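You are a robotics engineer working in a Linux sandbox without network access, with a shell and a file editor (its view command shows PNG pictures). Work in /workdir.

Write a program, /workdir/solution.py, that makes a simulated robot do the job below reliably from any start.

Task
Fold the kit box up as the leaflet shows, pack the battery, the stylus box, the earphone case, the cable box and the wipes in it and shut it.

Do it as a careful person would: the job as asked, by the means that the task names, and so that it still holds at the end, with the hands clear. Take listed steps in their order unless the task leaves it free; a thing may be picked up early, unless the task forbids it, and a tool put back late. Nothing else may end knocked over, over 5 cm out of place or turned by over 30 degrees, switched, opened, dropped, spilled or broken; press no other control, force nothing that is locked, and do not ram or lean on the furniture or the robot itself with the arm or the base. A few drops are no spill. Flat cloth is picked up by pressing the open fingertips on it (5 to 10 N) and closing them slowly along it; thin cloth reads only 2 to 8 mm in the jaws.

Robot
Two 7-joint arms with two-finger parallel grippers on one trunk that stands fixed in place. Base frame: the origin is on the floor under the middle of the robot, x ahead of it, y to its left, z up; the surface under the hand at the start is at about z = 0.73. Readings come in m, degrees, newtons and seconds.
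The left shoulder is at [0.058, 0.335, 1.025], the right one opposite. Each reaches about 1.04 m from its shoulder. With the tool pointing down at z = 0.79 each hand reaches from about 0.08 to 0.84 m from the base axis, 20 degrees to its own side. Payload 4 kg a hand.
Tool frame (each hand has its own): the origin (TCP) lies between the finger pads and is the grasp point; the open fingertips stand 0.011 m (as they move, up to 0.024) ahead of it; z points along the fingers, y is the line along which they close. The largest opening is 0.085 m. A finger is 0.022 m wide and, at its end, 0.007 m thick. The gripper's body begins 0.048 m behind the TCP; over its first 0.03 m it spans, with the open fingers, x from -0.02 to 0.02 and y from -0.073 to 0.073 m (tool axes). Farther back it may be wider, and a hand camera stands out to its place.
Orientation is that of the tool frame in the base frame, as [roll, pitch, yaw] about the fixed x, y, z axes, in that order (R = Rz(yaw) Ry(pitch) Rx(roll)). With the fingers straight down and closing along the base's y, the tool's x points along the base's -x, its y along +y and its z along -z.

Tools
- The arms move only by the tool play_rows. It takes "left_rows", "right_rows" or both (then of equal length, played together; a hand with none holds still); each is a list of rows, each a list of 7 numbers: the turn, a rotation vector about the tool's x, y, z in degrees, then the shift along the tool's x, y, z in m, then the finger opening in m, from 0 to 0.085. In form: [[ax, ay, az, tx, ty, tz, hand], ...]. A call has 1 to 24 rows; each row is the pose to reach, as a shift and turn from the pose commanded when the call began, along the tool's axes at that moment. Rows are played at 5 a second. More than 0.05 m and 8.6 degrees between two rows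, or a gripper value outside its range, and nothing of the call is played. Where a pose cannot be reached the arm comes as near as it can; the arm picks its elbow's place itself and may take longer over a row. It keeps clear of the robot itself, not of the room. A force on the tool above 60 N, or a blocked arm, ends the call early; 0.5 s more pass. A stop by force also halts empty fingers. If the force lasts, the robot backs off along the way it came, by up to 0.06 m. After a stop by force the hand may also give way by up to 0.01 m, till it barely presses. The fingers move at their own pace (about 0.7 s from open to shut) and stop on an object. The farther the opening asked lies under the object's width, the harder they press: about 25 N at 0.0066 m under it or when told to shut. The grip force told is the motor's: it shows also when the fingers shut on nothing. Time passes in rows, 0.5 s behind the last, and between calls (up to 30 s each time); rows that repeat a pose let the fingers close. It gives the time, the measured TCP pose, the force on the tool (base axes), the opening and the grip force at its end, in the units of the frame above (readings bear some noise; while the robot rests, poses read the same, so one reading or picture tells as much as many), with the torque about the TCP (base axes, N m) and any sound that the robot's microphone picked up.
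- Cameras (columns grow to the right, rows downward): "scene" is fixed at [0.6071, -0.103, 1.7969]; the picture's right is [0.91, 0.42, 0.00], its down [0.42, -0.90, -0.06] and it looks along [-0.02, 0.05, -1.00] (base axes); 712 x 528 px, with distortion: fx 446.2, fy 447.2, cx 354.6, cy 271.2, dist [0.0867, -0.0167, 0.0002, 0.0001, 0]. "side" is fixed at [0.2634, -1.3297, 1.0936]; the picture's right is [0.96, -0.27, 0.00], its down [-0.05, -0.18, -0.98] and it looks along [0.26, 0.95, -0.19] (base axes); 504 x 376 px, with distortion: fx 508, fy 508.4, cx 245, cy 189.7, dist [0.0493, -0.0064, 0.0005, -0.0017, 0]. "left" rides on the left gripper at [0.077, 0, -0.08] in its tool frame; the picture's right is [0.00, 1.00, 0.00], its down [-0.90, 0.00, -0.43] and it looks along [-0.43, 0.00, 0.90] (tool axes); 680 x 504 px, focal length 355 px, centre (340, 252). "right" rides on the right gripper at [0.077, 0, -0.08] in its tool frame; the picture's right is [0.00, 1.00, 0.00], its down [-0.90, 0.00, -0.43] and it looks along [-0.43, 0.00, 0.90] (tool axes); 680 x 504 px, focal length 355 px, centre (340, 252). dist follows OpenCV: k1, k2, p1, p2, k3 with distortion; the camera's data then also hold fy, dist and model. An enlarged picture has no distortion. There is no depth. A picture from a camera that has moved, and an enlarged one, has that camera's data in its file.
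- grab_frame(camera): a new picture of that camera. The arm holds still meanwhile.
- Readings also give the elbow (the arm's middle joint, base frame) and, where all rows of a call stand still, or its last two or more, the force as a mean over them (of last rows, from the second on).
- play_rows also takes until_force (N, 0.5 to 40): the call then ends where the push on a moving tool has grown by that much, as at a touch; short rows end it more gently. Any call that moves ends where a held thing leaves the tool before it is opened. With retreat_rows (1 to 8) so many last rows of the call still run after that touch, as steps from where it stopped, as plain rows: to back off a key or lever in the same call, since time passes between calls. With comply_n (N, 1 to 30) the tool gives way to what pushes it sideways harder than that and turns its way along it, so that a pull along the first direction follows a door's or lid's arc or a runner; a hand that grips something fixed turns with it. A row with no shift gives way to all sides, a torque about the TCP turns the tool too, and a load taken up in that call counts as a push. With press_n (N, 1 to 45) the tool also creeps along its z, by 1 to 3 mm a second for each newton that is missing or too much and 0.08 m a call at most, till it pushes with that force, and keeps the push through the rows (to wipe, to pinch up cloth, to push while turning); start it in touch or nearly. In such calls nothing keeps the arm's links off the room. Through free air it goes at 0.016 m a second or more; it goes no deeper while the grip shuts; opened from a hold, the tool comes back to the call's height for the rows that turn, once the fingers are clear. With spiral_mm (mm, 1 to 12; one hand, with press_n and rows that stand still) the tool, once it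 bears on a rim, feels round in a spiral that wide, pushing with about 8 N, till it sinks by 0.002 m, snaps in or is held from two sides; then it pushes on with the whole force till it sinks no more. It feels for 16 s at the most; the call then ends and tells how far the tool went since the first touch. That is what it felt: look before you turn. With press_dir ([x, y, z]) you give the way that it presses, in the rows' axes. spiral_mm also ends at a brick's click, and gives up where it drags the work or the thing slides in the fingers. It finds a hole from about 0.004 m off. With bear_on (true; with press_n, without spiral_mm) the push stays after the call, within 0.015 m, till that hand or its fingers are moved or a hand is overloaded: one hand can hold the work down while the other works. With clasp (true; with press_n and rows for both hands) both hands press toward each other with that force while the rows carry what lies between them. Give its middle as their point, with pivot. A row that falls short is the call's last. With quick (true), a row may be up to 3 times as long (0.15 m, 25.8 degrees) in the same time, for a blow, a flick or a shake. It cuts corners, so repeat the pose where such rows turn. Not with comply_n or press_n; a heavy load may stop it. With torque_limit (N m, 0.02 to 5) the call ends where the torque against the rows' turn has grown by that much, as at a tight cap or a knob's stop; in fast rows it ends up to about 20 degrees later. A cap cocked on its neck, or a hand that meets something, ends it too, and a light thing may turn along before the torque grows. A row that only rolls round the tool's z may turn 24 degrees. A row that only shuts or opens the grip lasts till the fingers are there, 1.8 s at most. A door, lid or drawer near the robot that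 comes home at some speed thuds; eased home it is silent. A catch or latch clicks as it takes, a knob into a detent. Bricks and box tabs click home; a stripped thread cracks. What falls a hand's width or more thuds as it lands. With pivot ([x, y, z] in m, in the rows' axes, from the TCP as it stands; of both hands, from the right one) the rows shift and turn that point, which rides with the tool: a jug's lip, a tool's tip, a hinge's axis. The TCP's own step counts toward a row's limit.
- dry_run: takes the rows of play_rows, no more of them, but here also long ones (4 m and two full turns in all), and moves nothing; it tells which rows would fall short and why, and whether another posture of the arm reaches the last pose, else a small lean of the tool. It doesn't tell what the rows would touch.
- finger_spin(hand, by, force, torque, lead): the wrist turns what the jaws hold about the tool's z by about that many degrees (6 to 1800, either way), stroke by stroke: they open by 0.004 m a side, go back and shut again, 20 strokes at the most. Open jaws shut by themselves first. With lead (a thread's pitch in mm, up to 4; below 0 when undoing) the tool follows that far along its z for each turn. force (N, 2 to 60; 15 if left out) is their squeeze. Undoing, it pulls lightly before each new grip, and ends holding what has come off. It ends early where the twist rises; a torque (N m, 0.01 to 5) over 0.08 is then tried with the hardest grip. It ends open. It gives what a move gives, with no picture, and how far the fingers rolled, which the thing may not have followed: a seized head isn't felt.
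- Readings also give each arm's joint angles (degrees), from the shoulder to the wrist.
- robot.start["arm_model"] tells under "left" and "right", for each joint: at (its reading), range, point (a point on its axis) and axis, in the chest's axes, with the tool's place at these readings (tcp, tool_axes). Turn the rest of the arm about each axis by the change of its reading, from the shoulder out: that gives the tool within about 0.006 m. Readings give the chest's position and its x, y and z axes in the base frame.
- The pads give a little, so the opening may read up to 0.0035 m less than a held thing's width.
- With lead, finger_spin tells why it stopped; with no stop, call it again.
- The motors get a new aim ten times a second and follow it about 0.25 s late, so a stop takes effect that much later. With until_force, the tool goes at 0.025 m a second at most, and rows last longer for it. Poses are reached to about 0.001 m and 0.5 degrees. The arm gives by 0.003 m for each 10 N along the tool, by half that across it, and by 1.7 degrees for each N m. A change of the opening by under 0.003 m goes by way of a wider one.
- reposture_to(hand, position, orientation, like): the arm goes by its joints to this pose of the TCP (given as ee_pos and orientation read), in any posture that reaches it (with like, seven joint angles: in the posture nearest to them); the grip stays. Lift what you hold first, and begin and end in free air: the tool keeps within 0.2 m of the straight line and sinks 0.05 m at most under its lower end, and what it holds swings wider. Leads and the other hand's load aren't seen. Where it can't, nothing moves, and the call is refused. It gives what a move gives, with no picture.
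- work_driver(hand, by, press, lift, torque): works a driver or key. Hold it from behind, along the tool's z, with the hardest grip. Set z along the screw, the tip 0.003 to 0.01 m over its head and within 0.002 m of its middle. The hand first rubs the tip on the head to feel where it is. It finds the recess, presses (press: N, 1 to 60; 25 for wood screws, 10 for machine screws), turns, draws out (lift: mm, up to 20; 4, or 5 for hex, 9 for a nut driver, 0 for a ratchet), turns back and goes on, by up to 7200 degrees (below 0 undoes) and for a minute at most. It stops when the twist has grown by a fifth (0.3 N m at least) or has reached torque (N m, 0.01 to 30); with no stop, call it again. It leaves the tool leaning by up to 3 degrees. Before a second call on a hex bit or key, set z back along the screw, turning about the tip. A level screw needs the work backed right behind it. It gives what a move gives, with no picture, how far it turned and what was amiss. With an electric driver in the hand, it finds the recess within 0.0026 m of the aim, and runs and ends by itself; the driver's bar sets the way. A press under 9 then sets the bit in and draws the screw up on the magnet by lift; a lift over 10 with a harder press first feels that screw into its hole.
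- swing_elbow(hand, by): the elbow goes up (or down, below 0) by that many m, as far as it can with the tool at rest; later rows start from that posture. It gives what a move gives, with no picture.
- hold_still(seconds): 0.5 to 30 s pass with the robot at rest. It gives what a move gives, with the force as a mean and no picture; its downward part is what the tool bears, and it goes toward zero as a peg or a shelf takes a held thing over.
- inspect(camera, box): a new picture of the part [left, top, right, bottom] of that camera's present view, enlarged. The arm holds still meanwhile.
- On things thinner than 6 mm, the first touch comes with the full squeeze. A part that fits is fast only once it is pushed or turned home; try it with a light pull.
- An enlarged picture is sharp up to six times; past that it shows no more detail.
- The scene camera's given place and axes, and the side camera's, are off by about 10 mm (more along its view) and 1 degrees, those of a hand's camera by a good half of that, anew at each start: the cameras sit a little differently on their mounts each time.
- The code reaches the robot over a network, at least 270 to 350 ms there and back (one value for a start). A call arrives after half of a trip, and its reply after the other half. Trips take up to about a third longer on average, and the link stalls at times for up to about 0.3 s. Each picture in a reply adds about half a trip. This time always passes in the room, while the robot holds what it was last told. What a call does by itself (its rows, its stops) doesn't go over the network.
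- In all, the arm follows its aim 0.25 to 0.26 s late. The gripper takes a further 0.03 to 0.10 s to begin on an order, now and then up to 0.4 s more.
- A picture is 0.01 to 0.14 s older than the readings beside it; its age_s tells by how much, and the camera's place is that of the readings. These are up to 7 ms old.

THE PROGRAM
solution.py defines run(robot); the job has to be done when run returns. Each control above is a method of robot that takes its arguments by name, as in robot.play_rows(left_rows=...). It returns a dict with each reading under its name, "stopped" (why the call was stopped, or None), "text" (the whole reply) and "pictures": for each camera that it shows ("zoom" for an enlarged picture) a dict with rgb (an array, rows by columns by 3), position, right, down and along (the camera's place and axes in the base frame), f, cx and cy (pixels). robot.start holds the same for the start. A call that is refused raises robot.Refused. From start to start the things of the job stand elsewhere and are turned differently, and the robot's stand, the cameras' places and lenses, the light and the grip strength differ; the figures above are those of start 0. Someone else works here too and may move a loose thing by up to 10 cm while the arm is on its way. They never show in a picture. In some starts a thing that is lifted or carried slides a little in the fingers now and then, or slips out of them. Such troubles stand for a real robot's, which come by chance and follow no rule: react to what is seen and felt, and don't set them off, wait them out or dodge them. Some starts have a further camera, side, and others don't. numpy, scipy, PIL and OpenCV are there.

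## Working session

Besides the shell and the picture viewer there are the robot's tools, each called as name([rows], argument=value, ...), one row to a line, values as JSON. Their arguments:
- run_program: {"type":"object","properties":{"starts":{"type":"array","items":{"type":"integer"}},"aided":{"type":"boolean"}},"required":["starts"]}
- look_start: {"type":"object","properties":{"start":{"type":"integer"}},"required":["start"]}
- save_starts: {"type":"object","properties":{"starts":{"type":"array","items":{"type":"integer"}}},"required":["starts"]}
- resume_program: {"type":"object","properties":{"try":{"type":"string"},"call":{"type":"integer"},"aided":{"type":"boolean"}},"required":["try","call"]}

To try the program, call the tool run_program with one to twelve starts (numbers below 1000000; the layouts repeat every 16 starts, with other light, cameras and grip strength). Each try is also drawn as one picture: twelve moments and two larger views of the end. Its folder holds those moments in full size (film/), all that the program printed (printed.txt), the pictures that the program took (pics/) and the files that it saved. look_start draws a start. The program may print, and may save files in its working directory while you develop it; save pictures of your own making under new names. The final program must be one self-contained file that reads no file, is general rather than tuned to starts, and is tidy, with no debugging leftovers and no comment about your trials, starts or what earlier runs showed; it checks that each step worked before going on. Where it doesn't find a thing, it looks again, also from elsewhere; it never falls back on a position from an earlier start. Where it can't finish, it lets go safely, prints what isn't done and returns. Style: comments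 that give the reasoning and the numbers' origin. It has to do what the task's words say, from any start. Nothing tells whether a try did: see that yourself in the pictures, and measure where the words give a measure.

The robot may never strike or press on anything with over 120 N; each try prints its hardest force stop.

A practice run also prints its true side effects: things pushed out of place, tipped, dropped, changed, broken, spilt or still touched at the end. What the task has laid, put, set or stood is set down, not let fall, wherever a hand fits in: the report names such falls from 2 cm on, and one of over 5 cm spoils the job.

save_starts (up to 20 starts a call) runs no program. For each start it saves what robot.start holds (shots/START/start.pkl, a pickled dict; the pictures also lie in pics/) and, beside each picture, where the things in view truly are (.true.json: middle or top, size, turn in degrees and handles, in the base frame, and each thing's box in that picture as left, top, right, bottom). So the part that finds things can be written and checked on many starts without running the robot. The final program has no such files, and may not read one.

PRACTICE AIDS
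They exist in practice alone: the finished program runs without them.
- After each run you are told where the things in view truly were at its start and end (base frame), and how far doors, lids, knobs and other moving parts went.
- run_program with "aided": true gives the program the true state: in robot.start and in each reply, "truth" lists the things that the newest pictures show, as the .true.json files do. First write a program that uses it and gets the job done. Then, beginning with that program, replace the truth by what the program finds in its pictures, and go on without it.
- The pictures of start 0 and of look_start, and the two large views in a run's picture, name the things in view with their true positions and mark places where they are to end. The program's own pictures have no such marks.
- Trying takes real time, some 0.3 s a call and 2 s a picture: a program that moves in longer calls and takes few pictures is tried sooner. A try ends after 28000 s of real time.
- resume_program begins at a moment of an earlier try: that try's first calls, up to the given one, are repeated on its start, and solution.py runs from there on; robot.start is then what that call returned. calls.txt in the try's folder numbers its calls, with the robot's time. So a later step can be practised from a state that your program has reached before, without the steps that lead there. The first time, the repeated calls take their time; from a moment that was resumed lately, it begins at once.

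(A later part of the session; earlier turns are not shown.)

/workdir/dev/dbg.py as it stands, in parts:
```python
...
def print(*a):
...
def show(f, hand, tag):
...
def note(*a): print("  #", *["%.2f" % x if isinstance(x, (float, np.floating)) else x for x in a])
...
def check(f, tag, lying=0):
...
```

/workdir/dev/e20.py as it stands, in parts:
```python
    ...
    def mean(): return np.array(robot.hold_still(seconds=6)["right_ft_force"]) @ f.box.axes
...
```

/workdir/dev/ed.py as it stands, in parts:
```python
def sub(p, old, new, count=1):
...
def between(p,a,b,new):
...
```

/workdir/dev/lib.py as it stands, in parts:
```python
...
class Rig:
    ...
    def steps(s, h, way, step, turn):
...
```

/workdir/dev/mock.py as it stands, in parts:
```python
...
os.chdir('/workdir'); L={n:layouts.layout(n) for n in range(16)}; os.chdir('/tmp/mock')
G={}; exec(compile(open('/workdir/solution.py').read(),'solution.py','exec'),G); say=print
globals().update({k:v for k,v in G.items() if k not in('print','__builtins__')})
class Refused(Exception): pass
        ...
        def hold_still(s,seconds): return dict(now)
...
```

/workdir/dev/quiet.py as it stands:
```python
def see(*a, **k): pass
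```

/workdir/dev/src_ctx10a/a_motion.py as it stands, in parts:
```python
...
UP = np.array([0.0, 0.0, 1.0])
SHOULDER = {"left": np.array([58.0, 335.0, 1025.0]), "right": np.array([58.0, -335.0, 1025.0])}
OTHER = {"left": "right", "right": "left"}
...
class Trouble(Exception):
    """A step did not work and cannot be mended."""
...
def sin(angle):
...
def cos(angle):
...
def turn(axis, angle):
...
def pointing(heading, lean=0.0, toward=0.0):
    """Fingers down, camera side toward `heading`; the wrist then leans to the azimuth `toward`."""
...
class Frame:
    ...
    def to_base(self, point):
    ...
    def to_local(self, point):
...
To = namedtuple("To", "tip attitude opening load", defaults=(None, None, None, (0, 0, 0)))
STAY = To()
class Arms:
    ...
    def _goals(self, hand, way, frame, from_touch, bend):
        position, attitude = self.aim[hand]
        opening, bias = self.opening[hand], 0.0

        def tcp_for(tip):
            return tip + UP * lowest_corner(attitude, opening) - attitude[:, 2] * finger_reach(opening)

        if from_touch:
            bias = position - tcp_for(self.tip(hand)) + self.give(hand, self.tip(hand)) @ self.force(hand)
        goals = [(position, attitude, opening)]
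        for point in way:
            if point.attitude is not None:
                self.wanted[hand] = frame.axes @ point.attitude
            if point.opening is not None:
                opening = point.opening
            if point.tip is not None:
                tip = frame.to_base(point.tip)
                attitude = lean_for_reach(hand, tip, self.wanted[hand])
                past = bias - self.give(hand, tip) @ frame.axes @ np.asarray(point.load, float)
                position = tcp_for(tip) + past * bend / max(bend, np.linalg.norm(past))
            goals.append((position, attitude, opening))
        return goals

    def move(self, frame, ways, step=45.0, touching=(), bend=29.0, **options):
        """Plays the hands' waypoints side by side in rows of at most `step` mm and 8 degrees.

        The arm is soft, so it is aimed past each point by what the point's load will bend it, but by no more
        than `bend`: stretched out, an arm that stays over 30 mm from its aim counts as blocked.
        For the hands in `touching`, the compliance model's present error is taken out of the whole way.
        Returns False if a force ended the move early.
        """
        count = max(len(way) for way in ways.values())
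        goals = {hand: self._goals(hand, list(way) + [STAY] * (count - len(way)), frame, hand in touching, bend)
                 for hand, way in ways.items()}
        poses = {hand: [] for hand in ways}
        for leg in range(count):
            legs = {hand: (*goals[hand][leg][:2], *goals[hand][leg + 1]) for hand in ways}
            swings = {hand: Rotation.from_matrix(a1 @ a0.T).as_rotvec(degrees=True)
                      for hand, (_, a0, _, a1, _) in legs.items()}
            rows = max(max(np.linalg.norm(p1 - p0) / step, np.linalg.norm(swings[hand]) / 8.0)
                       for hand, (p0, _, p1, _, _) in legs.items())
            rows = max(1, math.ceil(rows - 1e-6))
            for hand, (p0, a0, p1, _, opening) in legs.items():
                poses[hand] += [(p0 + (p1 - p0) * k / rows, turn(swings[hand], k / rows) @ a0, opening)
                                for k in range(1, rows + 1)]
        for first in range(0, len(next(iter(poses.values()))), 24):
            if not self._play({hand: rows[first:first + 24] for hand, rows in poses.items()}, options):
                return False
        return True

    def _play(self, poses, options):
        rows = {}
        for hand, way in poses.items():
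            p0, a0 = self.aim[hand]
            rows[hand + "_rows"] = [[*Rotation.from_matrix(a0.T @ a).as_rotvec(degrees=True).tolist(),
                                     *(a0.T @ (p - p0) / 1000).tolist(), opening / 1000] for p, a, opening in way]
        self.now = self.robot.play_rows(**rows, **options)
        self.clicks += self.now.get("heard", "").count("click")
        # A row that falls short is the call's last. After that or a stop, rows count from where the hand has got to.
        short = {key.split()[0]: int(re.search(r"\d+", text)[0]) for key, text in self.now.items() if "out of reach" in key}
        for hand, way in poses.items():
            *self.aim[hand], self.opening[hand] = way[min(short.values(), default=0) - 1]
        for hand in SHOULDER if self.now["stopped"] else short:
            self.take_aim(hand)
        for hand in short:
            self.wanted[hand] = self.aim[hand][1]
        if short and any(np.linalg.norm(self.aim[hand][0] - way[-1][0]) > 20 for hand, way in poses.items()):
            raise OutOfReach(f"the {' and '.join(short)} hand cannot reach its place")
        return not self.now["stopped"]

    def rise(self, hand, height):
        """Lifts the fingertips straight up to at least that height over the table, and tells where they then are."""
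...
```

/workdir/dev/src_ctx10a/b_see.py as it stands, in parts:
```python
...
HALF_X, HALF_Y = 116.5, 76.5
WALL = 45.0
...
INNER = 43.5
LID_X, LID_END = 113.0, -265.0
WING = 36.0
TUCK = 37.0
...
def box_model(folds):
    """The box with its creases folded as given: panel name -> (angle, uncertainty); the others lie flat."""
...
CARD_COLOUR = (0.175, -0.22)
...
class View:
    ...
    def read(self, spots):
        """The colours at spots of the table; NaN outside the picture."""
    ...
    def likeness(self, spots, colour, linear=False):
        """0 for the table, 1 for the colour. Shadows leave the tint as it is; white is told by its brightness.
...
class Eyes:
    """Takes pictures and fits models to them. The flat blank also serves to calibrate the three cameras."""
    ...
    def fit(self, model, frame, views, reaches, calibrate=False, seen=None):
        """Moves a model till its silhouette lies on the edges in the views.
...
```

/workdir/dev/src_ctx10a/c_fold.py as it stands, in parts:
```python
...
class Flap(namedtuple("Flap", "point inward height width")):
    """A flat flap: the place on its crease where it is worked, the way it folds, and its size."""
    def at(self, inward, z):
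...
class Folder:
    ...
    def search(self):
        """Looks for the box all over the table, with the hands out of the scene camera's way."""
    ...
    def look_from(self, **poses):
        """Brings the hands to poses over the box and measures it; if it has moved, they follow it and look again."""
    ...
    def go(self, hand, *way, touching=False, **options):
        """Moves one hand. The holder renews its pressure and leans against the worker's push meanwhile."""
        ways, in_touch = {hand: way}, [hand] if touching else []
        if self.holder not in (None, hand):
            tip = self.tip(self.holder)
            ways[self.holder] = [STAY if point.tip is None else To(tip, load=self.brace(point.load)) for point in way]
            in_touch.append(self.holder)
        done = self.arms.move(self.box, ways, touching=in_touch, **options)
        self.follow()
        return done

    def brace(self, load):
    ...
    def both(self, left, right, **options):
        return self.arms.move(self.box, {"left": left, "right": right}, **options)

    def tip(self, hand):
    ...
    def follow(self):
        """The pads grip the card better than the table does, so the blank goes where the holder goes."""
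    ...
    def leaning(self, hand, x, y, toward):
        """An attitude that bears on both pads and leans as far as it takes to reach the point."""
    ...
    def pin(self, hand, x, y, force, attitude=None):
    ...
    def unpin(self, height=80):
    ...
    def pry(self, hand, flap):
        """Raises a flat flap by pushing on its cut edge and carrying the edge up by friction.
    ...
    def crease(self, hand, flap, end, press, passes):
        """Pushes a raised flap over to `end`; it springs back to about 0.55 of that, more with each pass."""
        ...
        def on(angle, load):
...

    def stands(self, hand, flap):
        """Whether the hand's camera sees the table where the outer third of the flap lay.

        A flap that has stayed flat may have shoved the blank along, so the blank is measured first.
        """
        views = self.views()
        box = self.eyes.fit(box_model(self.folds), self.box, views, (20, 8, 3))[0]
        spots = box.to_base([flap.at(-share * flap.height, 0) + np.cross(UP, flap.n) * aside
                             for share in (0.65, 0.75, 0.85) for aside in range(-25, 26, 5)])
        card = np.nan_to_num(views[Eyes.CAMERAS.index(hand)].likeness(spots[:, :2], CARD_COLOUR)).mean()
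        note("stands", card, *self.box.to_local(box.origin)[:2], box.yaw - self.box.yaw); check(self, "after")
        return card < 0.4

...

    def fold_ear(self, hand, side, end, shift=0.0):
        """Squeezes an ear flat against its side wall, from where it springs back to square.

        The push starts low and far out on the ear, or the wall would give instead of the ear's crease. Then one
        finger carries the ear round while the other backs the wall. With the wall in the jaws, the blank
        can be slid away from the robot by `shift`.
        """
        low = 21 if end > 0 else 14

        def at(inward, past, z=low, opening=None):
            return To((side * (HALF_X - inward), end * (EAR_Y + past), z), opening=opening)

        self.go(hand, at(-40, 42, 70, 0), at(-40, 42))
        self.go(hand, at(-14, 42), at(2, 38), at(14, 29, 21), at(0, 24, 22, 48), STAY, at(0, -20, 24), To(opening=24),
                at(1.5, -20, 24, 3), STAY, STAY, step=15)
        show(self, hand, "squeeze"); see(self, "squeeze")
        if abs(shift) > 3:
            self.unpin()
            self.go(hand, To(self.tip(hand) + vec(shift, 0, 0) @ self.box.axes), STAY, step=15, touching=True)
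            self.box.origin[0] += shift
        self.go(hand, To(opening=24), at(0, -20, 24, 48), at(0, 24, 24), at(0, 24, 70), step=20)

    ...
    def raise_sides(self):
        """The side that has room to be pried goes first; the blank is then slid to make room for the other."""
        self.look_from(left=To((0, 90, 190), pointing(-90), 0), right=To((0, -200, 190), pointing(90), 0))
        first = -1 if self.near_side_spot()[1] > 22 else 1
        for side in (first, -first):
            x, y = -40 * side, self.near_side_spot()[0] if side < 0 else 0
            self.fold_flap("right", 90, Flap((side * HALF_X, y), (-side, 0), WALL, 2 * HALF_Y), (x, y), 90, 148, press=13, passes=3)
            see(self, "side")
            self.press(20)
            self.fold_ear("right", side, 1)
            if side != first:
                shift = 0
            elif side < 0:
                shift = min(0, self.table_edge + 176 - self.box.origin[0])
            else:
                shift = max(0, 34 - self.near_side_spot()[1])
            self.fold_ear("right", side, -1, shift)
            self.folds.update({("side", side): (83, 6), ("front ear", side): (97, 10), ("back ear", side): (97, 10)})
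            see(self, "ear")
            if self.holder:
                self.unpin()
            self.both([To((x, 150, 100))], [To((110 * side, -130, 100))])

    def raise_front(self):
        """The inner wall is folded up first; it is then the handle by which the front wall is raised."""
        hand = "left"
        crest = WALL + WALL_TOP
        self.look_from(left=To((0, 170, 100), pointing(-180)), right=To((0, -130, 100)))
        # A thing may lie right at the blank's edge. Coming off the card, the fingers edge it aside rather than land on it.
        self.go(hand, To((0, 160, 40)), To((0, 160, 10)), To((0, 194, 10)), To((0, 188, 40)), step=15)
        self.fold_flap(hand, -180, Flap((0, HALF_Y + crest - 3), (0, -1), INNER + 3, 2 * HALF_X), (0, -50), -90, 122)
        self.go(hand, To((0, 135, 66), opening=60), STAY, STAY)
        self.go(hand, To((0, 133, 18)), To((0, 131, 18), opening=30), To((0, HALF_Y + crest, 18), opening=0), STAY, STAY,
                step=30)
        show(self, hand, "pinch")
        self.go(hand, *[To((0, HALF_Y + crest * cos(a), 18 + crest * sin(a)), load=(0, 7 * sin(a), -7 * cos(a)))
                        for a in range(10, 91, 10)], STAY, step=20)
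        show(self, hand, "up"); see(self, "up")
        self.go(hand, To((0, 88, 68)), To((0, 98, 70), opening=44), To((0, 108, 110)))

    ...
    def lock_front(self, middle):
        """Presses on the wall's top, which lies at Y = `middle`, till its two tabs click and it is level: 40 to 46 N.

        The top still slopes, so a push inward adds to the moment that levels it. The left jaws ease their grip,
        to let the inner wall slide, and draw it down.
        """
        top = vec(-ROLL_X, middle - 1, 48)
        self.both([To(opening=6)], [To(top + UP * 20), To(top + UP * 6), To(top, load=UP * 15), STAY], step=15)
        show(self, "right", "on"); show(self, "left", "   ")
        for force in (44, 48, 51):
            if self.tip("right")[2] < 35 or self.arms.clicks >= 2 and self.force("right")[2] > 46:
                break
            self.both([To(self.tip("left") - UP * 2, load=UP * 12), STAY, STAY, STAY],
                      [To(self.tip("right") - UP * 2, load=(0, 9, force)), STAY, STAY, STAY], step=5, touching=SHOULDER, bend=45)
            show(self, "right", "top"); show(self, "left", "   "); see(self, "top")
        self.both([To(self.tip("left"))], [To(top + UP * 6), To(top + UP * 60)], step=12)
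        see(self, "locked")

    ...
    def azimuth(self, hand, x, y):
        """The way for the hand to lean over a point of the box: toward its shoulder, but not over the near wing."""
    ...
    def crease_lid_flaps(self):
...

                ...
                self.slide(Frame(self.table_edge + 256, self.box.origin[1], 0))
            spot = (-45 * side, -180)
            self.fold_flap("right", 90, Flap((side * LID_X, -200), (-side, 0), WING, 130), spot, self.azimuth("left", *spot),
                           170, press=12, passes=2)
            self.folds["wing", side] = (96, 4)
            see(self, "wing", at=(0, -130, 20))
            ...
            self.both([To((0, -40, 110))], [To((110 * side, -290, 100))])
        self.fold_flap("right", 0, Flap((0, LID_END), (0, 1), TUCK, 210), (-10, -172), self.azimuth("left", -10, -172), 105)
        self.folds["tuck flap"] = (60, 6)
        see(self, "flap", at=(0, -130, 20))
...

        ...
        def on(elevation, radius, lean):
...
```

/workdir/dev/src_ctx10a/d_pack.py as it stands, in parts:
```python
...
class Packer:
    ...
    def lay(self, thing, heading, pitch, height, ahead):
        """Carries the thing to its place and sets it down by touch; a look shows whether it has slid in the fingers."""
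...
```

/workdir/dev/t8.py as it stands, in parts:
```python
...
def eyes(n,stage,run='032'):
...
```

```bash
cd /workdir && for d in runs/060_*; do grep stands $d/log.txt | awk '{printf "%5.1f %5.1f %4.1f |", $4,$5,$6} END {print ""}'; done; sed -n '/== roll/,/== crease/p' runs/060_start254/log.txt | tail -14 | cut -c1-110; tail -2 runs/060_start242/calls.txt
cat > solution.py <<'E'
def run(robot):
    for k in range(4):
        r = robot.grab_frame(camera="scene")
        print([(t["name"][8:], t["now"]) for t in r["truth"] if t["name"] in ("kit box lid", "kit box back wall", "kit box lid flap")])
        robot.hold_still(seconds=30)
E
```

```text
 -1.3  -0.8 -0.0 |  0.7  -0.8  0.1 | -0.7   2.2  0.2 |  1.1  -1.9 -0.1 | -2.8  -1.4  0.4 | -1.0  -3.4  0.6 |
 -1.1  -0.6  0.2 |  1.2  -0.1  0.1 | -0.3   1.8  0.1 |  2.2  -0.7 -0.2 |  4.0  -1.4  0.5 | -1.2  -2.9  0.6 |
 -1.0  -0.2 -0.0 |  1.4  -0.8 -0.0 |  0.5   2.8 -0.2 |  2.5  -0.3 -0.2 | -3.0  -0.5  0.5 |  0.2  20.9 -0.2 |  1.0  -0.3 -0.1 |
 -0.9  -0.5  0.0 |  2.1  -0.4 -0.2 |  0.5   2.1 -0.1 |  2.5   0.3 -0.1 | -3.1  -0.4  0.5 | -2.7  -2.5  0.5 |
  1.8  -0.8 -0.1 | -0.6  -1.2 -0.0 | -0.4   2.1 -0.1 |  2.3  -1.2 -0.1 | -2.4  -0.7  0.5 |  1.4   1.4  0.3 |
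 -1.2  -0.3  0.0 |  1.2  -0.1 -0.2 |  0.4   2.9 -0.4 |  1.8  -0.7 -0.2 | -5.0  -0.7  0.9 | -0.3  -3.8 -0.2 |
 -2.1  -0.1  0.1 |  0.1  -0.8 -0.0 | -0.9   2.7  0.2 |  2.5  -0.7 -0.4 | -4.0  -0.9  0.5 |  0.1  -1.4  0.2 |
 -1.4   0.0  0.0 |  1.1   0.3  0.0 | -0.2   2.4 -0.2 |  2.3  -0.7 -0.2 | -2.7  -1.6  0.5 | -1.2  19.4  0.5 | -0.3  -2.4  0.3 |
  2.8  -0.6  0.1 |  1.1  -0.1  0.0 | -0.1   1.5  0.1 |  2.8  -1.3 -0.5 | -3.5  -1.5  1.0 | -0.0  -0.7  0.2 |
  2.7  -0.3 -0.1 | -0.0   0.2  0.1 | -0.5   2.2  0.1 |  2.4  -0.5 -0.1 | -2.0  -0.7  0.6 | -1.1  -2.6  0.4 |
 -1.2  -0.4 -0.0 |  0.7  -0.3  0.1 |  0.5   2.9 -0.1 |  2.2  -0.6 -0.2 | -5.2  -1.1  0.9 | -0.2  -2.8  0.1 |
 -1.7  -0.4 -0.0 |  1.4  -0.7 -0.1 |  0.8   3.1 -0.3 |  1.8  -0.5 -0.3 | -5.7  -1.1  1.2 |  0.0  -1.7  0.1 |
    l [-65.1  73.   12.3] F [-1.9  0.6  0.3] w9.3  t239
on r [65.2 72.5 48.4] F [-0.1 -0.7 16.5] w0.1  t245
    l [-65.   73.5  10.8] F [-2.   0.8 -0.4] w9.3  t245
SOUND click, click
top r [65.  70.9 44.3] F [ 1.6  6.7 40.6] w0.1  t248
    l [-64.7  73.2   6.8] F [ 5.9 -5.6  4.5] w9.5  t248
STOP stopped in row 5 (right hand): the arm was blocked; the commanded pose is now the measured one
top r [66.1 69.7 44.3] F [-1.2 -1.1  2.8] w0.1 stopped in row 5 (right hand): t250
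    l [-63.4  73.3   5.7] F [-0.4  0.5  1.6] w9.3 stopped in row 5 (right hand): t250
STOP stopped in row 13 (right hand): the arm was blocked; the commanded pose is now the measured one
top r [66.5 67.7 43.5] F [-1.7 -1.8  5.2] w0.1 stopped in row 13 (right hand) t254
    l [-63.1  73.    5. ] F [0.1 0.7 2.5] w9.7 stopped in row 13 (right hand) t254
== square up the box t256
== crease the lid's flaps t267
348 662.9 s grab_frame
349 664.3 s play_rows
```

resume_program(try="060_start242", call=349, aided=true)

```text
start 242: the program ran to its end; ended at 791 s after 8 calls; force stops 0; side effects: none; picture: runs/061_start242/film.png
truly, at the start (base frame, m): kit box middle [0.407, -0.14, 0.731], turned -155.0 degrees; battery middle [0.31, 0.117, 0.739], turned -88.0 degrees; kit box inside top [0.408, -0.142, 0.733], turned -155.0 degrees; stylus box middle [0.223, 0.148, 0.738], turned -166.0 degrees; earphone case middle [0.438, 0.104, 0.739], turned -79.0 degrees; cable box middle [0.442, 0.207, 0.739], turned 49.0 degrees; wipes middle [0.531, 0.131, 0.738], turned -159.0 degrees; kit box left back ear middle [0.575, -0.171, 0.731], turned to 0.0 degrees (shut 90.0, open 0.0); kit box left side middle [0.533, -0.082, 0.731], turned to 0.0 degrees (shut 90.0, open 0.0); kit box back wall middle [0.449, -0.23, 0.731], turned to 0.0 degrees (shut 90.0, open 0.0); castor body middle [0.424, 0.368, 0.757], turned -90.0 degrees; kit box left lid wing middle [0.607, -0.264, 0.731], turned to 0.0 degrees (shut 90.0, open 0.0); kit box left front ear middle [0.491, 0.011, 0.731], turned to 0.0 degrees (shut 90.0, open 0.0); kit box lid middle [0.488, -0.315, 0.731], turned to 0.0 degrees (shut 90.0, open 0.0); body rest middle [0.43, 0.368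, 0.745], turned -90.0 degrees; leaflet middle [0.712, 0.032, 0.863], turned -89.0 degrees
truly, at the end (base frame, m): kit box middle [0.416, -0.141, 0.731], turned 169.0 degrees; battery middle [0.356, -0.166, 0.742], turned -101.0 degrees; kit box inside top [0.416, -0.143, 0.733], turned 169.0 degrees; stylus box middle [0.428, -0.106, 0.741], turned 93.0 degrees; earphone case middle [0.438, 0.105, 0.739], turned -79.0 degrees; cable box middle [0.442, 0.207, 0.739], turned 49.0 degrees; wipes middle [0.531, 0.131, 0.738], turned -159.0 degrees; kit box left back ear middle [0.491, -0.23, 0.753], turned to 92.3 degrees (shut 90.0, open 0.0); kit box left lid wing middle [0.488, -0.35, 0.771], turned to 95.9 degrees (shut 90.0, open 0.0); kit box lid middle [0.38, -0.329, 0.754], turned to -2.5 degrees (shut 90.0, open 0.0); kit box back wall middle [0.397, -0.238, 0.736], turned to 12.7 degrees (shut 90.0, open 0.0); kit box left side middle [0.53, -0.164, 0.754], turned to 91.7 degrees (shut 90.0, open 0.0); kit box lid flap middle [0.365, -0.403, 0.785], turned to 63.8 degrees (shut 90.0, open 0.0); kit box wall top middle [0.43, -0.069, 0.777], turned to 89.5 degrees (shut 90.0, open 0.0); kit box right back ear middle [0.313, -0.191, 0.754], turned to 100.3 degrees (shut 90.0, open 0.0); kit box left front ear middle [0.516, -0.086, 0.753], turned to 89.6 degrees (shut 90.0, open 0.0)
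truly, parts that move: kit box left back ear turns from 90 (shut) to 0 (open) degrees: 0 at the start, -29.7 to 172 on the way, 92.3 at the end; kit box left side turns from 90 (shut) to 0 (open) degrees: 0 at the start, 0 to 147.8 on the way, 91.7 at the end; kit box back wall turns from 90 (shut) to 0 (open) degrees: 0 at the start, -0.6 to 88.7 on the way, 12.7 at the end; kit box left lid wing turns from 90 (shut) to 0 (open) degrees: 0 at the start, 0 to 172 on the way, 95.9 at the end; kit box left front ear turns from 90 (shut) to 0 (open) degrees: 0 at the start, -29.8 to 172 on the way, 89.6 at the end; kit box lid turns from 90 (shut) to 0 (open) degrees: 0 at the start, -3.2 to 9.5 on the way, -2.5 at the end; kit box right lid wing turns from 90 (shut) to 0 (open) degrees: 0 at the start, 0 to 172 on the way, 77.3 at the end; kit box lid flap turns from 90 (shut) to 0 (open) degrees: 0 at the start, 0 to 121.8 on the way, 63.8 at the end
[('lid', -2.5), ('back wall', 12.7), ('lid flap', 63.8)]
[('lid', -2.5), ('back wall', 12.7), ('lid flap', 63.8)]
[('lid', -2.5), ('back wall', 12.7), ('lid flap', 63.8)]
[('lid', -2.5), ('back wall', 12.7), ('lid flap', 63.8)]
```

```bash
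cd /workdir && for d in runs/052_* runs/060_*; do echo "$d $(grep '^top r' $d/log.txt | sed 's/top r \[//; s/\] F \[/ /; s/\].*//' | awk '{printf "y%.0f z%.1f F%.0f | ", $2,$3,$6}')"; done; sed -n '/== shut/,$p' runs/060_start248/log.txt | cut -c1-90 | tail -12
```

```text
runs/052_start224 y72 z44.5 F42 | y72 z44.2 F51 | 
runs/052_start225 y72 z43.9 F42 | y72 z43.6 F52 | 
runs/052_start226 y71 z44.1 F49 | 
runs/052_start227 y73 z44.9 F50 | 
runs/052_start228 y69 z43.6 F46 | 
runs/052_start229 y70 z44.0 F46 | 
runs/052_start231 y71 z44.4 F47 | 
runs/052_start232 y71 z44.3 F43 | y71 z44.0 F48 | 
runs/052_start233 y73 z44.2 F46 | y72 z44.1 F50 | 
runs/052_start236 y72 z44.9 F39 | y72 z44.1 F49 | 
runs/052_start237 y69 z44.2 F43 | y69 z43.3 F52 | 
runs/052_start239 y71 z44.1 F44 | y70 z43.9 F52 | 
runs/060_start242 y72 z44.3 F52 | 
runs/060_start243 y70 z43.5 F52 | 
runs/060_start246 y72 z45.0 F41 | y72 z44.9 F51 | 
runs/060_start247 y72 z44.1 F47 | 
runs/060_start248 y72 z44.9 F43 | y72 z44.3 F50 | 
runs/060_start249 y70 z43.9 F44 | y70 z43.8 F50 | 
runs/060_start250 y71 z44.3 F44 | y70 z43.7 F50 | 
runs/060_start251 y69 z43.7 F45 | y69 z43.6 F52 | 
runs/060_start252 y69 z44.0 F41 | y69 z43.5 F52 | 
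runs/060_start254 y71 z44.3 F41 | y70 z44.3 F3 | y68 z43.5 F5 | 
runs/060_start255 y70 z43.9 F44 | y70 z43.7 F51 | 
runs/060_start256 y71 z44.2 F42 | y70 z43.7 F49 | 
    l [ 0.7 88.8 26.4] F [ 0.4  2.5 -0.7] w59.9  t566
tuck r [ -1.3 -38.2  33.7] F [-0.6 -3.5  2. ] w85.6  t570
    l [-0.3 69.4 61. ] F [1.4 4.9 0.6] w60.0  t570
in r [ -0.9 -35.4  36.2] F [-1.5 -4.   8.2] w86.4  t572
    l [-0.5 73.  45.8] F [ 0.   4.7 -4.2] w59.6  t572
STOP stopped in row 3 (right hand): the held thing left the tool; the commanded pose is no
home r [ -1.7 -31.9  33.8] F [-1.   0.   6.7] w86.5  t576
    l [-0.6 88.9 53.1] F [-0.7  1.2 -0.4] w59.6  t576
STOP stopped in row 4 (right hand): the held thing left the tool; the commanded pose is no
off r [ -1.3 -33.3  34.1] F [-0.5 -1.1  2.1] w84.8 stopped in row 4 (right hand): t577
  # shut 565.72 0.00 0.00 0.00 -1.09 3.46
The box is folded, packed and shut.
```

```bash
cd /workdir && for f in runs/0{42,43,52,60}_*/log.txt; do awk '/^==/{st=$2" "$3} /^STOP/{pend=$0; next} pend&&/^[a-z=]/{print st, "->", $1, (pend~/left the tool/?"lost":"other"); pend=""}' $f; done | sort | uniq -c | sort -rn
```

```text
     11 shut the -> home lost
     10 shut the -> off lost
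      5 pack the -> grip lost
      4 roll and -> half lost
      2 roll and -> top other
      1 shut the -> tuck lost
      1 roll and -> flat lost
      1 roll and -> both lost
      1 pack the -> down lost
```

```bash
cd /workdir && python3 - <<'E'
import sys; sys.path.insert(0,'dev')
from ed import *
sub(A,"        goals = [(position, attitude, opening)]\n","        goals = []\n")
between(A,'    def move(self, frame','    def _play(','''    def move(self, frame, ways, step=45.0, touching=(), bend=29.0, persist=False, **options):
        """Plays the hands' waypoints side by side. Returns False if the robot stopped early.

        The arm is soft, so it is aimed past each point by what the point's load will bend it, but by no more
        than `bend`: stretched out, an arm that stays over 30 mm from its aim counts as blocked.
        For the hands in `touching`, the compliance model's present error is taken out of the whole way.
        Card that slides out from between open jaws stops the robot as a lost load does; with `persist` it then goes on.
        """
        count = max(len(way) for way in ways.values())
        goals = {hand: self._goals(hand, list(way) + [STAY] * (count - len(way)), frame, hand in touching, bend)
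                 for hand, way in ways.items()}
        for _ in range(4):
            poses, legs = self._rows(goals, step)
            for first in range(0, len(legs), 24):
                if not self._play({hand: rows[first:first + 24] for hand, rows in poses.items()}, options):
                    break
            else:
                return True
            lost = re.search(r"row (\\d+).*left the tool", self.now["stopped"])
            if not (persist and lost):
                break
            goals = {hand: way[legs[min(first + int(lost[1]), len(legs)) - 1]:] for hand, way in goals.items()}
        return False

    def _rows(self, goals, step):
        """Cuts the ways into rows of at most `step` mm and 8 degrees, and tells which goal each row leads to."""
        poses, legs = {hand: [self.aim[hand]] for hand in goals}, []
        for leg, ends in enumerate(zip(*goals.values())):
            moves = {hand: (*poses[hand][-1][:2], *end) for hand, end in zip(goals, ends)}
            swings = {hand: Rotation.from_matrix(a1 @ a0.T).as_rotvec(degrees=True) for hand, (_, a0, _, a1, _) in moves.items()}
            rows = max(max(np.linalg.norm(p1 - p0) / step, np.linalg.norm(swings[hand]) / 8.0)
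                       for hand, (p0, _, p1, _, _) in moves.items())
            rows = max(1, math.ceil(rows - 1e-6))
            for hand, (p0, a0, p1, _, opening) in moves.items():
                poses[hand] += [(p0 + (p1 - p0) * k / rows, turn(swings[hand], k / rows) @ a0, opening)
                                for k in range(1, rows + 1)]
            legs += [leg] * rows
        return {hand: rows[1:] for hand, rows in poses.items()}, legs

''')
sub(C,'''        done = self.arms.move(self.box, ways, touching=in_touch, **options)
        self.follow()
        return done
''','''        self.arms.move(self.box, ways, touching=in_touch, persist=True, **options)
        self.follow()
''')
sub(C,'''{"left": left, "right": right}, **options)''','''{"left": left, "right": right}, persist=True, **options)''')
between(C,'    def stands(','    def fold_ear(','''    def stands(self, hand, name, flap):
        """Whether the hand's camera sees the table where the outer third of the flap lay.

        A flap that has stayed flat may have shoved the blank along, so the blank is measured by its other edges first.
        """
        views = self.views()
        box = self.eyes.fit(box_model({**self.folds, name: (45, 45)}), self.box, views, (20, 8, 3))[0]
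        spots = box.to_base([flap.at(-share * flap.height, 0) + np.cross(UP, flap.n) * aside
                             for share in (0.65, 0.75, 0.85) for aside in range(-25, 26, 5)])
        card = np.nan_to_num(views[Eyes.CAMERAS.index(hand)].likeness(spots[:, :2], CARD_COLOUR)).mean()
        note("stands", card, *self.box.to_local(box.origin)[:2], box.yaw - self.box.yaw); check(self, "after")
        return card < 0.4

    def fold_flap(self, hand, heading, name, flap, spot, toward, end, press=0.0, passes=1):
        """Folds a flap with one hand while the other, leaning `toward`, pins the blank at `spot` and stays there."""
        holder = OTHER[hand]
        for attempt in range(6):
            attitude = self.leaning(holder, *spot, toward)
            self.look_from(**{holder: To((spot[0] + 40 * cos(toward), spot[1] + 40 * sin(toward), 100), attitude, 0),
                              hand: To(flap.at(-flap.height - 14, 100), pointing(heading), 0)})
            self.pin(holder, *spot, 22, attitude)
            raised = self.pry(hand, flap)
            # A flap that an earlier attempt left half raised offers no edge, but can be pushed over.
            if raised > 50 or attempt and not raised:
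                self.crease(hand, flap, end, press, passes)
                if self.stands(hand, name, flap):
                    return
            self.arms.rise(hand, 100)
            self.unpin(100)
        raise Trouble("a flap could not be folded up")

''')
sub(C,'''            self.fold_flap("right", 90, Flap((side * HALF_X, y), (-side, 0), WALL, 2 * HALF_Y), (x, y), 90, 148, press=13, passes=3)
''','''            flap = Flap((side * HALF_X, y), (-side, 0), WALL, 2 * HALF_Y)
            self.fold_flap("right", 90, ("side", side), flap, (x, y), 90, 148, press=13, passes=3)
''')
sub(C,'''        self.fold_flap(hand, -180, Flap((0, HALF_Y + crest - 3), (0, -1), INNER + 3, 2 * HALF_X), (0, -50), -90, 122)
''','''        flap = Flap((0, HALF_Y + crest - 3), (0, -1), INNER + 3, 2 * HALF_X)
        self.fold_flap(hand, -180, "inner wall", flap, (0, -50), -90, 122)
''')
sub(C,'''            spot = (-45 * side, -180)
            self.fold_flap("right", 90, Flap((side * LID_X, -200), (-side, 0), WING, 130), spot, self.azimuth("left", *spot),
                           170, press=12, passes=2)
''','''            flap, spot = Flap((side * LID_X, -200), (-side, 0), WING, 130), (-45 * side, -180)
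            self.fold_flap("right", 90, ("wing", side), flap, spot, self.azimuth("left", *spot), 170, press=12, passes=2)
''')
sub(C,'''        self.fold_flap("right", 0, Flap((0, LID_END), (0, 1), TUCK, 210), (-10, -172), self.azimuth("left", -10, -172), 105)
''','''        flap, spot = Flap((0, LID_END), (0, 1), TUCK, 210), (-10, -172)
        self.fold_flap("right", 0, "tuck flap", flap, spot, self.azimuth("left", *spot), 105)
''')
between(C,'        for force in (44, 48, 51):','        self.both([To(self.tip("left"))]','''        for force in (44, 48, 51):
            pressed = self.both([To(self.tip("left") - UP * 2, load=UP * 12), STAY, STAY, STAY],
                                [To(self.tip("right") - UP * 2, load=(0, 9, force)), STAY, STAY, STAY],
                                step=5, touching=SHOULDER, bend=45)
            show(self, "right", "top"); show(self, "left", "   "); see(self, "top")
            if self.tip("right")[2] < 35 or self.arms.clicks >= 2 and (self.force("right")[2] > 46 or not pressed):
                break
''')
sub(C,'''        self.both([To(opening=6)], [To(top + UP * 20), To(top + UP * 6), To(top, load=UP * 15), STAY], step=15)
        show(self, "right", "on"); show(self, "left", "   ")
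        for force in (44, 48, 51):
''','''        self.both([To(opening=6)], [To(top + UP * 20), To(top + UP * 6), To(top, load=UP * 15), STAY], step=15)
        show(self, "right", "on"); show(self, "left", "   ")
        for force in (44, 48, 51):
            # Fingertips that are this low have missed the wall's top, or slid off it.
            if self.tip("right")[2] < 35:
                break
''')
sub(C,'''            if self.tip("right")[2] < 35 or self.arms.clicks >= 2 and (''','''            if self.arms.clicks >= 2 and (''')
E
grep -n "self.go(.*)" src/c_fold.py | grep -E "if |return|= self.go"; dev/mk full && python3 dev/mock.py | cut -c1-60 | awk '{print $2,$3,$4,$5}' | sort | uniq -c
python3 dev/res.py runs/060_start246 crease 4; python3 - <<'E'
s=open('/workdir/solution.py').read()
s=s.replace('''    return steps[i:i + 4]
''','''    def wait():
        for k in range(4):
            see(f, "later"); robot.hold_still(seconds=30)
    return [steps[i], steps[i + 1], steps[i + 3], ("wait", wait)]
''')
open('/workdir/solution.py','w').write(s)
E
```

```text
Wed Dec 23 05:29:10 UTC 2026
     16 The box is folded,
runs/060_start246/stage_crease_the_lids_flaps.pkl time 251.2 call ['122', '251.2', 's', 'play_rows']
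```

```bash
cd /workdir && sed -i 's/return \[steps\[i\], steps\[i + 1\], steps\[i + 3\], /return [*steps[i:], /' solution.py
```

```text
(no output)
```

resume_program(try="060_start246", call=122, aided=true)

```text
start 246: the program ran to its end; ended at 718 s after 221 calls; force stops 0; side effects: none; picture: runs/062_start246/film.png
truly, at the start (base frame, m): kit box middle [0.478, -0.038, 0.731], turned 174.0 degrees; battery middle [0.391, 0.168, 0.739], turned -89.0 degrees; kit box inside top [0.478, -0.039, 0.733], turned 174.0 degrees; stylus box middle [0.393, 0.27, 0.738], turned -86.0 degrees; earphone case middle [0.516, 0.198, 0.739], turned -140.0 degrees; cable box middle [0.5, 0.298, 0.739], turned 143.0 degrees; wipes middle [0.6, 0.227, 0.738], turned -164.0 degrees; castor body middle [0.524, 0.417, 0.757], turned -90.0 degrees; body rest middle [0.53, 0.418, 0.745], turned -90.0 degrees; grey castor wheel middle [0.383, 0.358, 0.739], turned -90.0 degrees; grey castor wheel middle [0.383, 0.442, 0.739], turned -90.0 degrees; kit box right side middle [0.34, -0.024, 0.731], turned to 0.0 degrees (shut 90.0, open 0.0); castor stem middle [0.383, 0.515, 0.758], turned -90.0 degrees; kit box right back ear middle [0.33, -0.122, 0.731], turned to 0.0 degrees (shut 90.0, open 0.0); kit box right front ear middle [0.35, 0.077, 0.731], turned to -0.0 degrees (shut 90.0, open 0.0); kit box front wall middle [0.488, 0.061, 0.731], turned to -0.0 degrees (shut 90.0, open 0.0)
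truly, at the end (base frame, m): kit box middle [0.48, 0.005, 0.731], turned 180.0 degrees; battery middle [0.429, -0.029, 0.742], turned -89.0 degrees; kit box inside top [0.48, 0.003, 0.733], turned 180.0 degrees; stylus box middle [0.532, -0.037, 0.741], turned -90.0 degrees; earphone case middle [0.417, 0.034, 0.742], turned 180.0 degrees; cable box middle [0.545, 0.02, 0.742], turned 180.0 degrees; wipes middle [0.48, 0.027, 0.741], turned 180.0 degrees; kit box wall top middle [0.48, 0.079, 0.777], turned to 89.9 degrees (shut 90.0, open 0.0); kit box front wall middle [0.48, 0.082, 0.754], turned to 89.3 degrees (shut 90.0, open 0.0); kit box inner wall middle [0.48, 0.075, 0.755], turned to 89.2 degrees (shut 90.0, open 0.0); kit box lid flap middle [0.48, 0.071, 0.754], turned to 86.3 degrees (shut 90.0, open 0.0); kit box left front ear middle [0.568, 0.079, 0.754], turned to 89.6 degrees (shut 90.0, open 0.0); kit box right front ear middle [0.392, 0.079, 0.754], turned to 89.6 degrees (shut 90.0, open 0.0); kit box lid middle [0.48, -0.001, 0.774], turned to 93.5 degrees (shut 90.0, open 0.0); kit box left lid wing middle [0.591, 0.001, 0.757], turned to 95.7 degrees (shut 90.0, open 0.0); kit box back wall middle [0.48, -0.072, 0.754], turned to 88.2 degrees (shut 90.0, open 0.0)
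truly, parts that move: kit box right side turns from 90 (shut) to 0 (open) degrees: 0 at the start, 0 to 146 on the way, 89.5 at the end; kit box right back ear turns from 90 (shut) to 0 (open) degrees: 0 at the start, -25.3 to 172 on the way, 96.5 at the end; kit box right front ear turns from 90 (shut) to 0 (open) degrees: -0 at the start, -25.4 to 172 on the way, 89.6 at the end; kit box front wall turns from 90 (shut) to 0 (open) degrees: -0 at the start, -0.2 to 91.5 on the way, 89.3 at the end; kit box lid flap turns from 90 (shut) to 0 (open) degrees: 0 at the start, 0 to 121.8 on the way, 86.3 at the end; kit box lid turns from 90 (shut) to 0 (open) degrees: 0 at the start, -2.1 to 93.5 on the way, 93.5 at the end; kit box inner wall turns from 90 (shut) to 0 (open) degrees: 0 at the start, -0.5 to 126.4 on the way, 89.2 at the end; kit box left lid wing turns from 90 (shut) to 0 (open) degrees: 0 at the start, 0 to 172 on the way, 95.7 at the end
```

```bash
cd /workdir && grep -E "stands|STOP|^    (flap|home|off|end|later|in) |shut" runs/062_start246/log.txt | cut -c1-120
```

```text
  # stands 0.00 2.53 -1.18 -0.19
  # stands 0.00 -2.28 -0.51 0.28
  # stands 0.00 -0.77 -3.35 0.19
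    flap BW=-0 LBE=91 LW=96 LS=90 LID=0 TF=64 RBE=100 RW=96 RS=90 err [-2. -3.] 0.4
== shut the lid t538
    in BW=89 FW=89 IW=89 LFE=90 LID=78 TF=111 RBE=100 RFE=90 WT=90 err [-1.  3.] -0.1
    in BW=90 FW=89 IW=89 LFE=90 LID=80 TF=96 RBE=100 RFE=90 WT=90 err [-1.  2.] -0.1
    home BW=91 FW=89 IW=89 LFE=90 LID=92 TF=88 RBE=100 RFE=90 WT=90 err [-1.  1.] -0.1
    off BW=88 FW=89 IW=89 LFE=90 LID=94 TF=86 RBE=96 RFE=90 WT=90 err [-1. -1.] -0.1
    end FW=89 IW=89 LFE=90 LW=96 LID=94 TF=86 RFE=90 RW=96 WT=90 err [-1. -1.] -0.1
    end FW=89 IW=89 LFE=90 LW=96 LID=94 TF=86 RFE=90 RW=96 WT=90 err [-1. -1.] -0.1
  # shut 766.88 0.00 0.00 0.00 0.32 -0.62
    later BW=88 FW=89 IW=89 LFE=90 LW=96 LID=94 TF=86 RFE=90 WT=90 err [-1. -1.] -0.1
    later BW=88 FW=89 IW=89 LFE=90 LW=96 LID=94 TF=86 RFE=90 WT=90 err [-1. -1.] -0.1
    later BW=88 FW=89 IW=89 LFE=90 LW=96 LID=94 TF=86 RFE=90 WT=90 err [-1. -1.] -0.1
    later BW=88 FW=89 IW=89 LFE=90 LW=96 LID=94 TF=86 RFE=90 WT=90 err [-1. -1.] -0.1
The box is folded, packed and shut.
```

```bash
cd /workdir; ls *.png dev/*.png 2>/dev/null | head -30; ls runs/059_start239/pics | head -3
```

```text
tmp.png
262_scene.json
262_scene.png
265_zoom.json
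```

```bash
cd /workdir && for k in squeeze pinch "up " lifted; do echo "$k: $(grep -h "^$k" runs/0{43,52,60}_*/log.txt | awk '{for(i=1;i<=NF;i++) if($i~/^w[0-9]/) print $2, substr($i,2)}' | sort -k1,1 -k2n | awk '{a[$1]=a[$1]" "$2; n[$1]++} END {for(k in a){m=split(a[k],v," "); printf "%s n=%d min %s p10 %s med %s max %s; ", k,m,v[1],v[int(m/10)+1],v[int(m/2)],v[m]}}')"; done; grep -h "^up " runs/060_*/log.txt | head -4;  grep -h "^back " runs/060_*/log.txt | head -3
```

```text
squeeze: r n=144 min 6.9 p10 7.1 med 7.4 max 8.7; 
pinch: l n=36 min 2.5 p10 2.7 med 3.0 max 3.4; r n=35 min 2.5 p10 2.7 med 3.0 max 3.5; 
up : l n=36 min 2.5 p10 2.7 med 3.2 max 3.6; 
lifted: r n=35 min 2.5 p10 2.6 med 2.9 max 3.2; 
up l [-0.7 76.7 69.1] F [ 1.   4.5 -2.5] w2.7  t199
up l [-0.4 75.6 67.2] F [ 2.1  6.3 -2.2] w2.5  t203
up l [-1.3 75.9 68.7] F [ 2.2  5.6 -2.3] w3.0  t198
up l [-1.9 76.3 67.8] F [ 1.4  6.1 -1.8] w3.6  t204
back r [  0.9 -70.4 167.3] F [-0.6 -0.2  0.1] w0.0  t409
back r [ -0.5 -71.7 168.1] F [-0.6  0.1 -0.6] w0.0  t434
back r [  0.2 -69.2 168.1] F [ 0.3 -0.8 -0.1] w0.0  t424
```

```bash
cd /workdir && ls src dev && wc -l src/*.py && cat dev/final.py dev/mk dev/head.txt dev/ed.py
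```

```text
dev:
S.py
cases.pkl
dbg.py
e1.py
e10.py
e11.py
e12.py
e13.py
e14.py
e2.py
e20.py
e3.py
e4.py
e5.py
e6.py
e7.py
e8.py
e9.py
ed.py
final.py
fitc.py
full.py
head.txt
kin.py
last
layouts.py
lib.py
mk
mkset.py
mock.py
peek.py
prim.py
quiet.py
res.py
sheet.py
src_ctx10a
src_ctx4
src_ctx5
src_ctx7
src_ctx8a
src_ctx9a
stepper.py
t1.py
t10.py
t11.py
t12.py
t13.py
t14.py
t15.py
t16.py
t17.py
t18.py
t19.py
t2.py
t21.py
t22.py
t3.py
t4.py
t5.py
t6.py
t7.py
t8.py
t9.py
vis.py
x1.py
x2.py

src:
a_motion.py
b_see.py
c_fold.py
d_pack.py
e_main.py
  285 src/a_motion.py
  321 src/b_see.py
  544 src/c_fold.py
  241 src/d_pack.py
   23 src/e_main.py
 1414 total
import re,glob,ast
src=open('/workdir/dev/head.txt').read()+''.join(open(f).read() for f in sorted(glob.glob('/workdir/src/*.py')))
out=[l for l in src.split('\n') if not re.match(r'\s*(show|see|note|check|stage)\(',l)]
s='\n'.join(out); t=ast.parse(s)
for n in ast.walk(t):
    if isinstance(n,ast.Name): assert n.id not in ('show','see','note','check','stage'),n.lineno
# unused locals
for f in ast.walk(t):
    if isinstance(f,ast.FunctionDef):
        st={n.id for n in ast.walk(f) if isinstance(n,ast.Name) and isinstance(n.ctx,ast.Store)}|{a.arg for a in f.args.args}
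        ld={n.id for n in ast.walk(f) if isinstance(n,ast.Name) and isinstance(n.ctx,ast.Load)}
        if st-ld-{'_','self'}: print('unused in',f.name,st-ld)
names=[n.name for n in ast.walk(t) if isinstance(n,(ast.FunctionDef,ast.ClassDef))]+[n.id for a in t.body if isinstance(a,ast.Assign) for x in a.targets for n in ast.walk(x) if isinstance(n,ast.Name)]
for n in set(names):
    if len(re.findall(r'\b'+n+r'\b',s))<2: print('unused',n)
open('/workdir/solution.py','w').write(s)
print(len(out),'lines; longer than 130:',[i+1 for i,l in enumerate(out) if len(l)>130])
#!/bin/bash
cd /workdir; cat src/*.py dev/dbg.py dev/$1.py > solution.py; python3 -c "import ast;ast.parse(open('solution.py').read())"; date
"""Folds the kit box, packs five things in it and shuts it.

Arms moves the fingertips along waypoints and allows for the arm's softness. Eyes fits outlines of the box and the
things to the pictures. Folder follows the leaflet: sides and ears, the rolled and locked front wall, the back wall
and the lid. Packer puts the things in.
"""
def sub(p, old, new, count=1):
    s=open(p).read(); assert old in s, (p, old[:60]); open(p,'w').write(s.replace(old,new,count))
def between(p,a,b,new):
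    s=open(p).read(); i=s.index(a); j=s.index(b,i) if b else len(s); open(p,'w').write(s[:i]+new+s[j:])
A,B,C,D,E=['/workdir/src/'+n for n in ('a_motion.py','b_see.py','c_fold.py','d_pack.py','e_main.py')]
```

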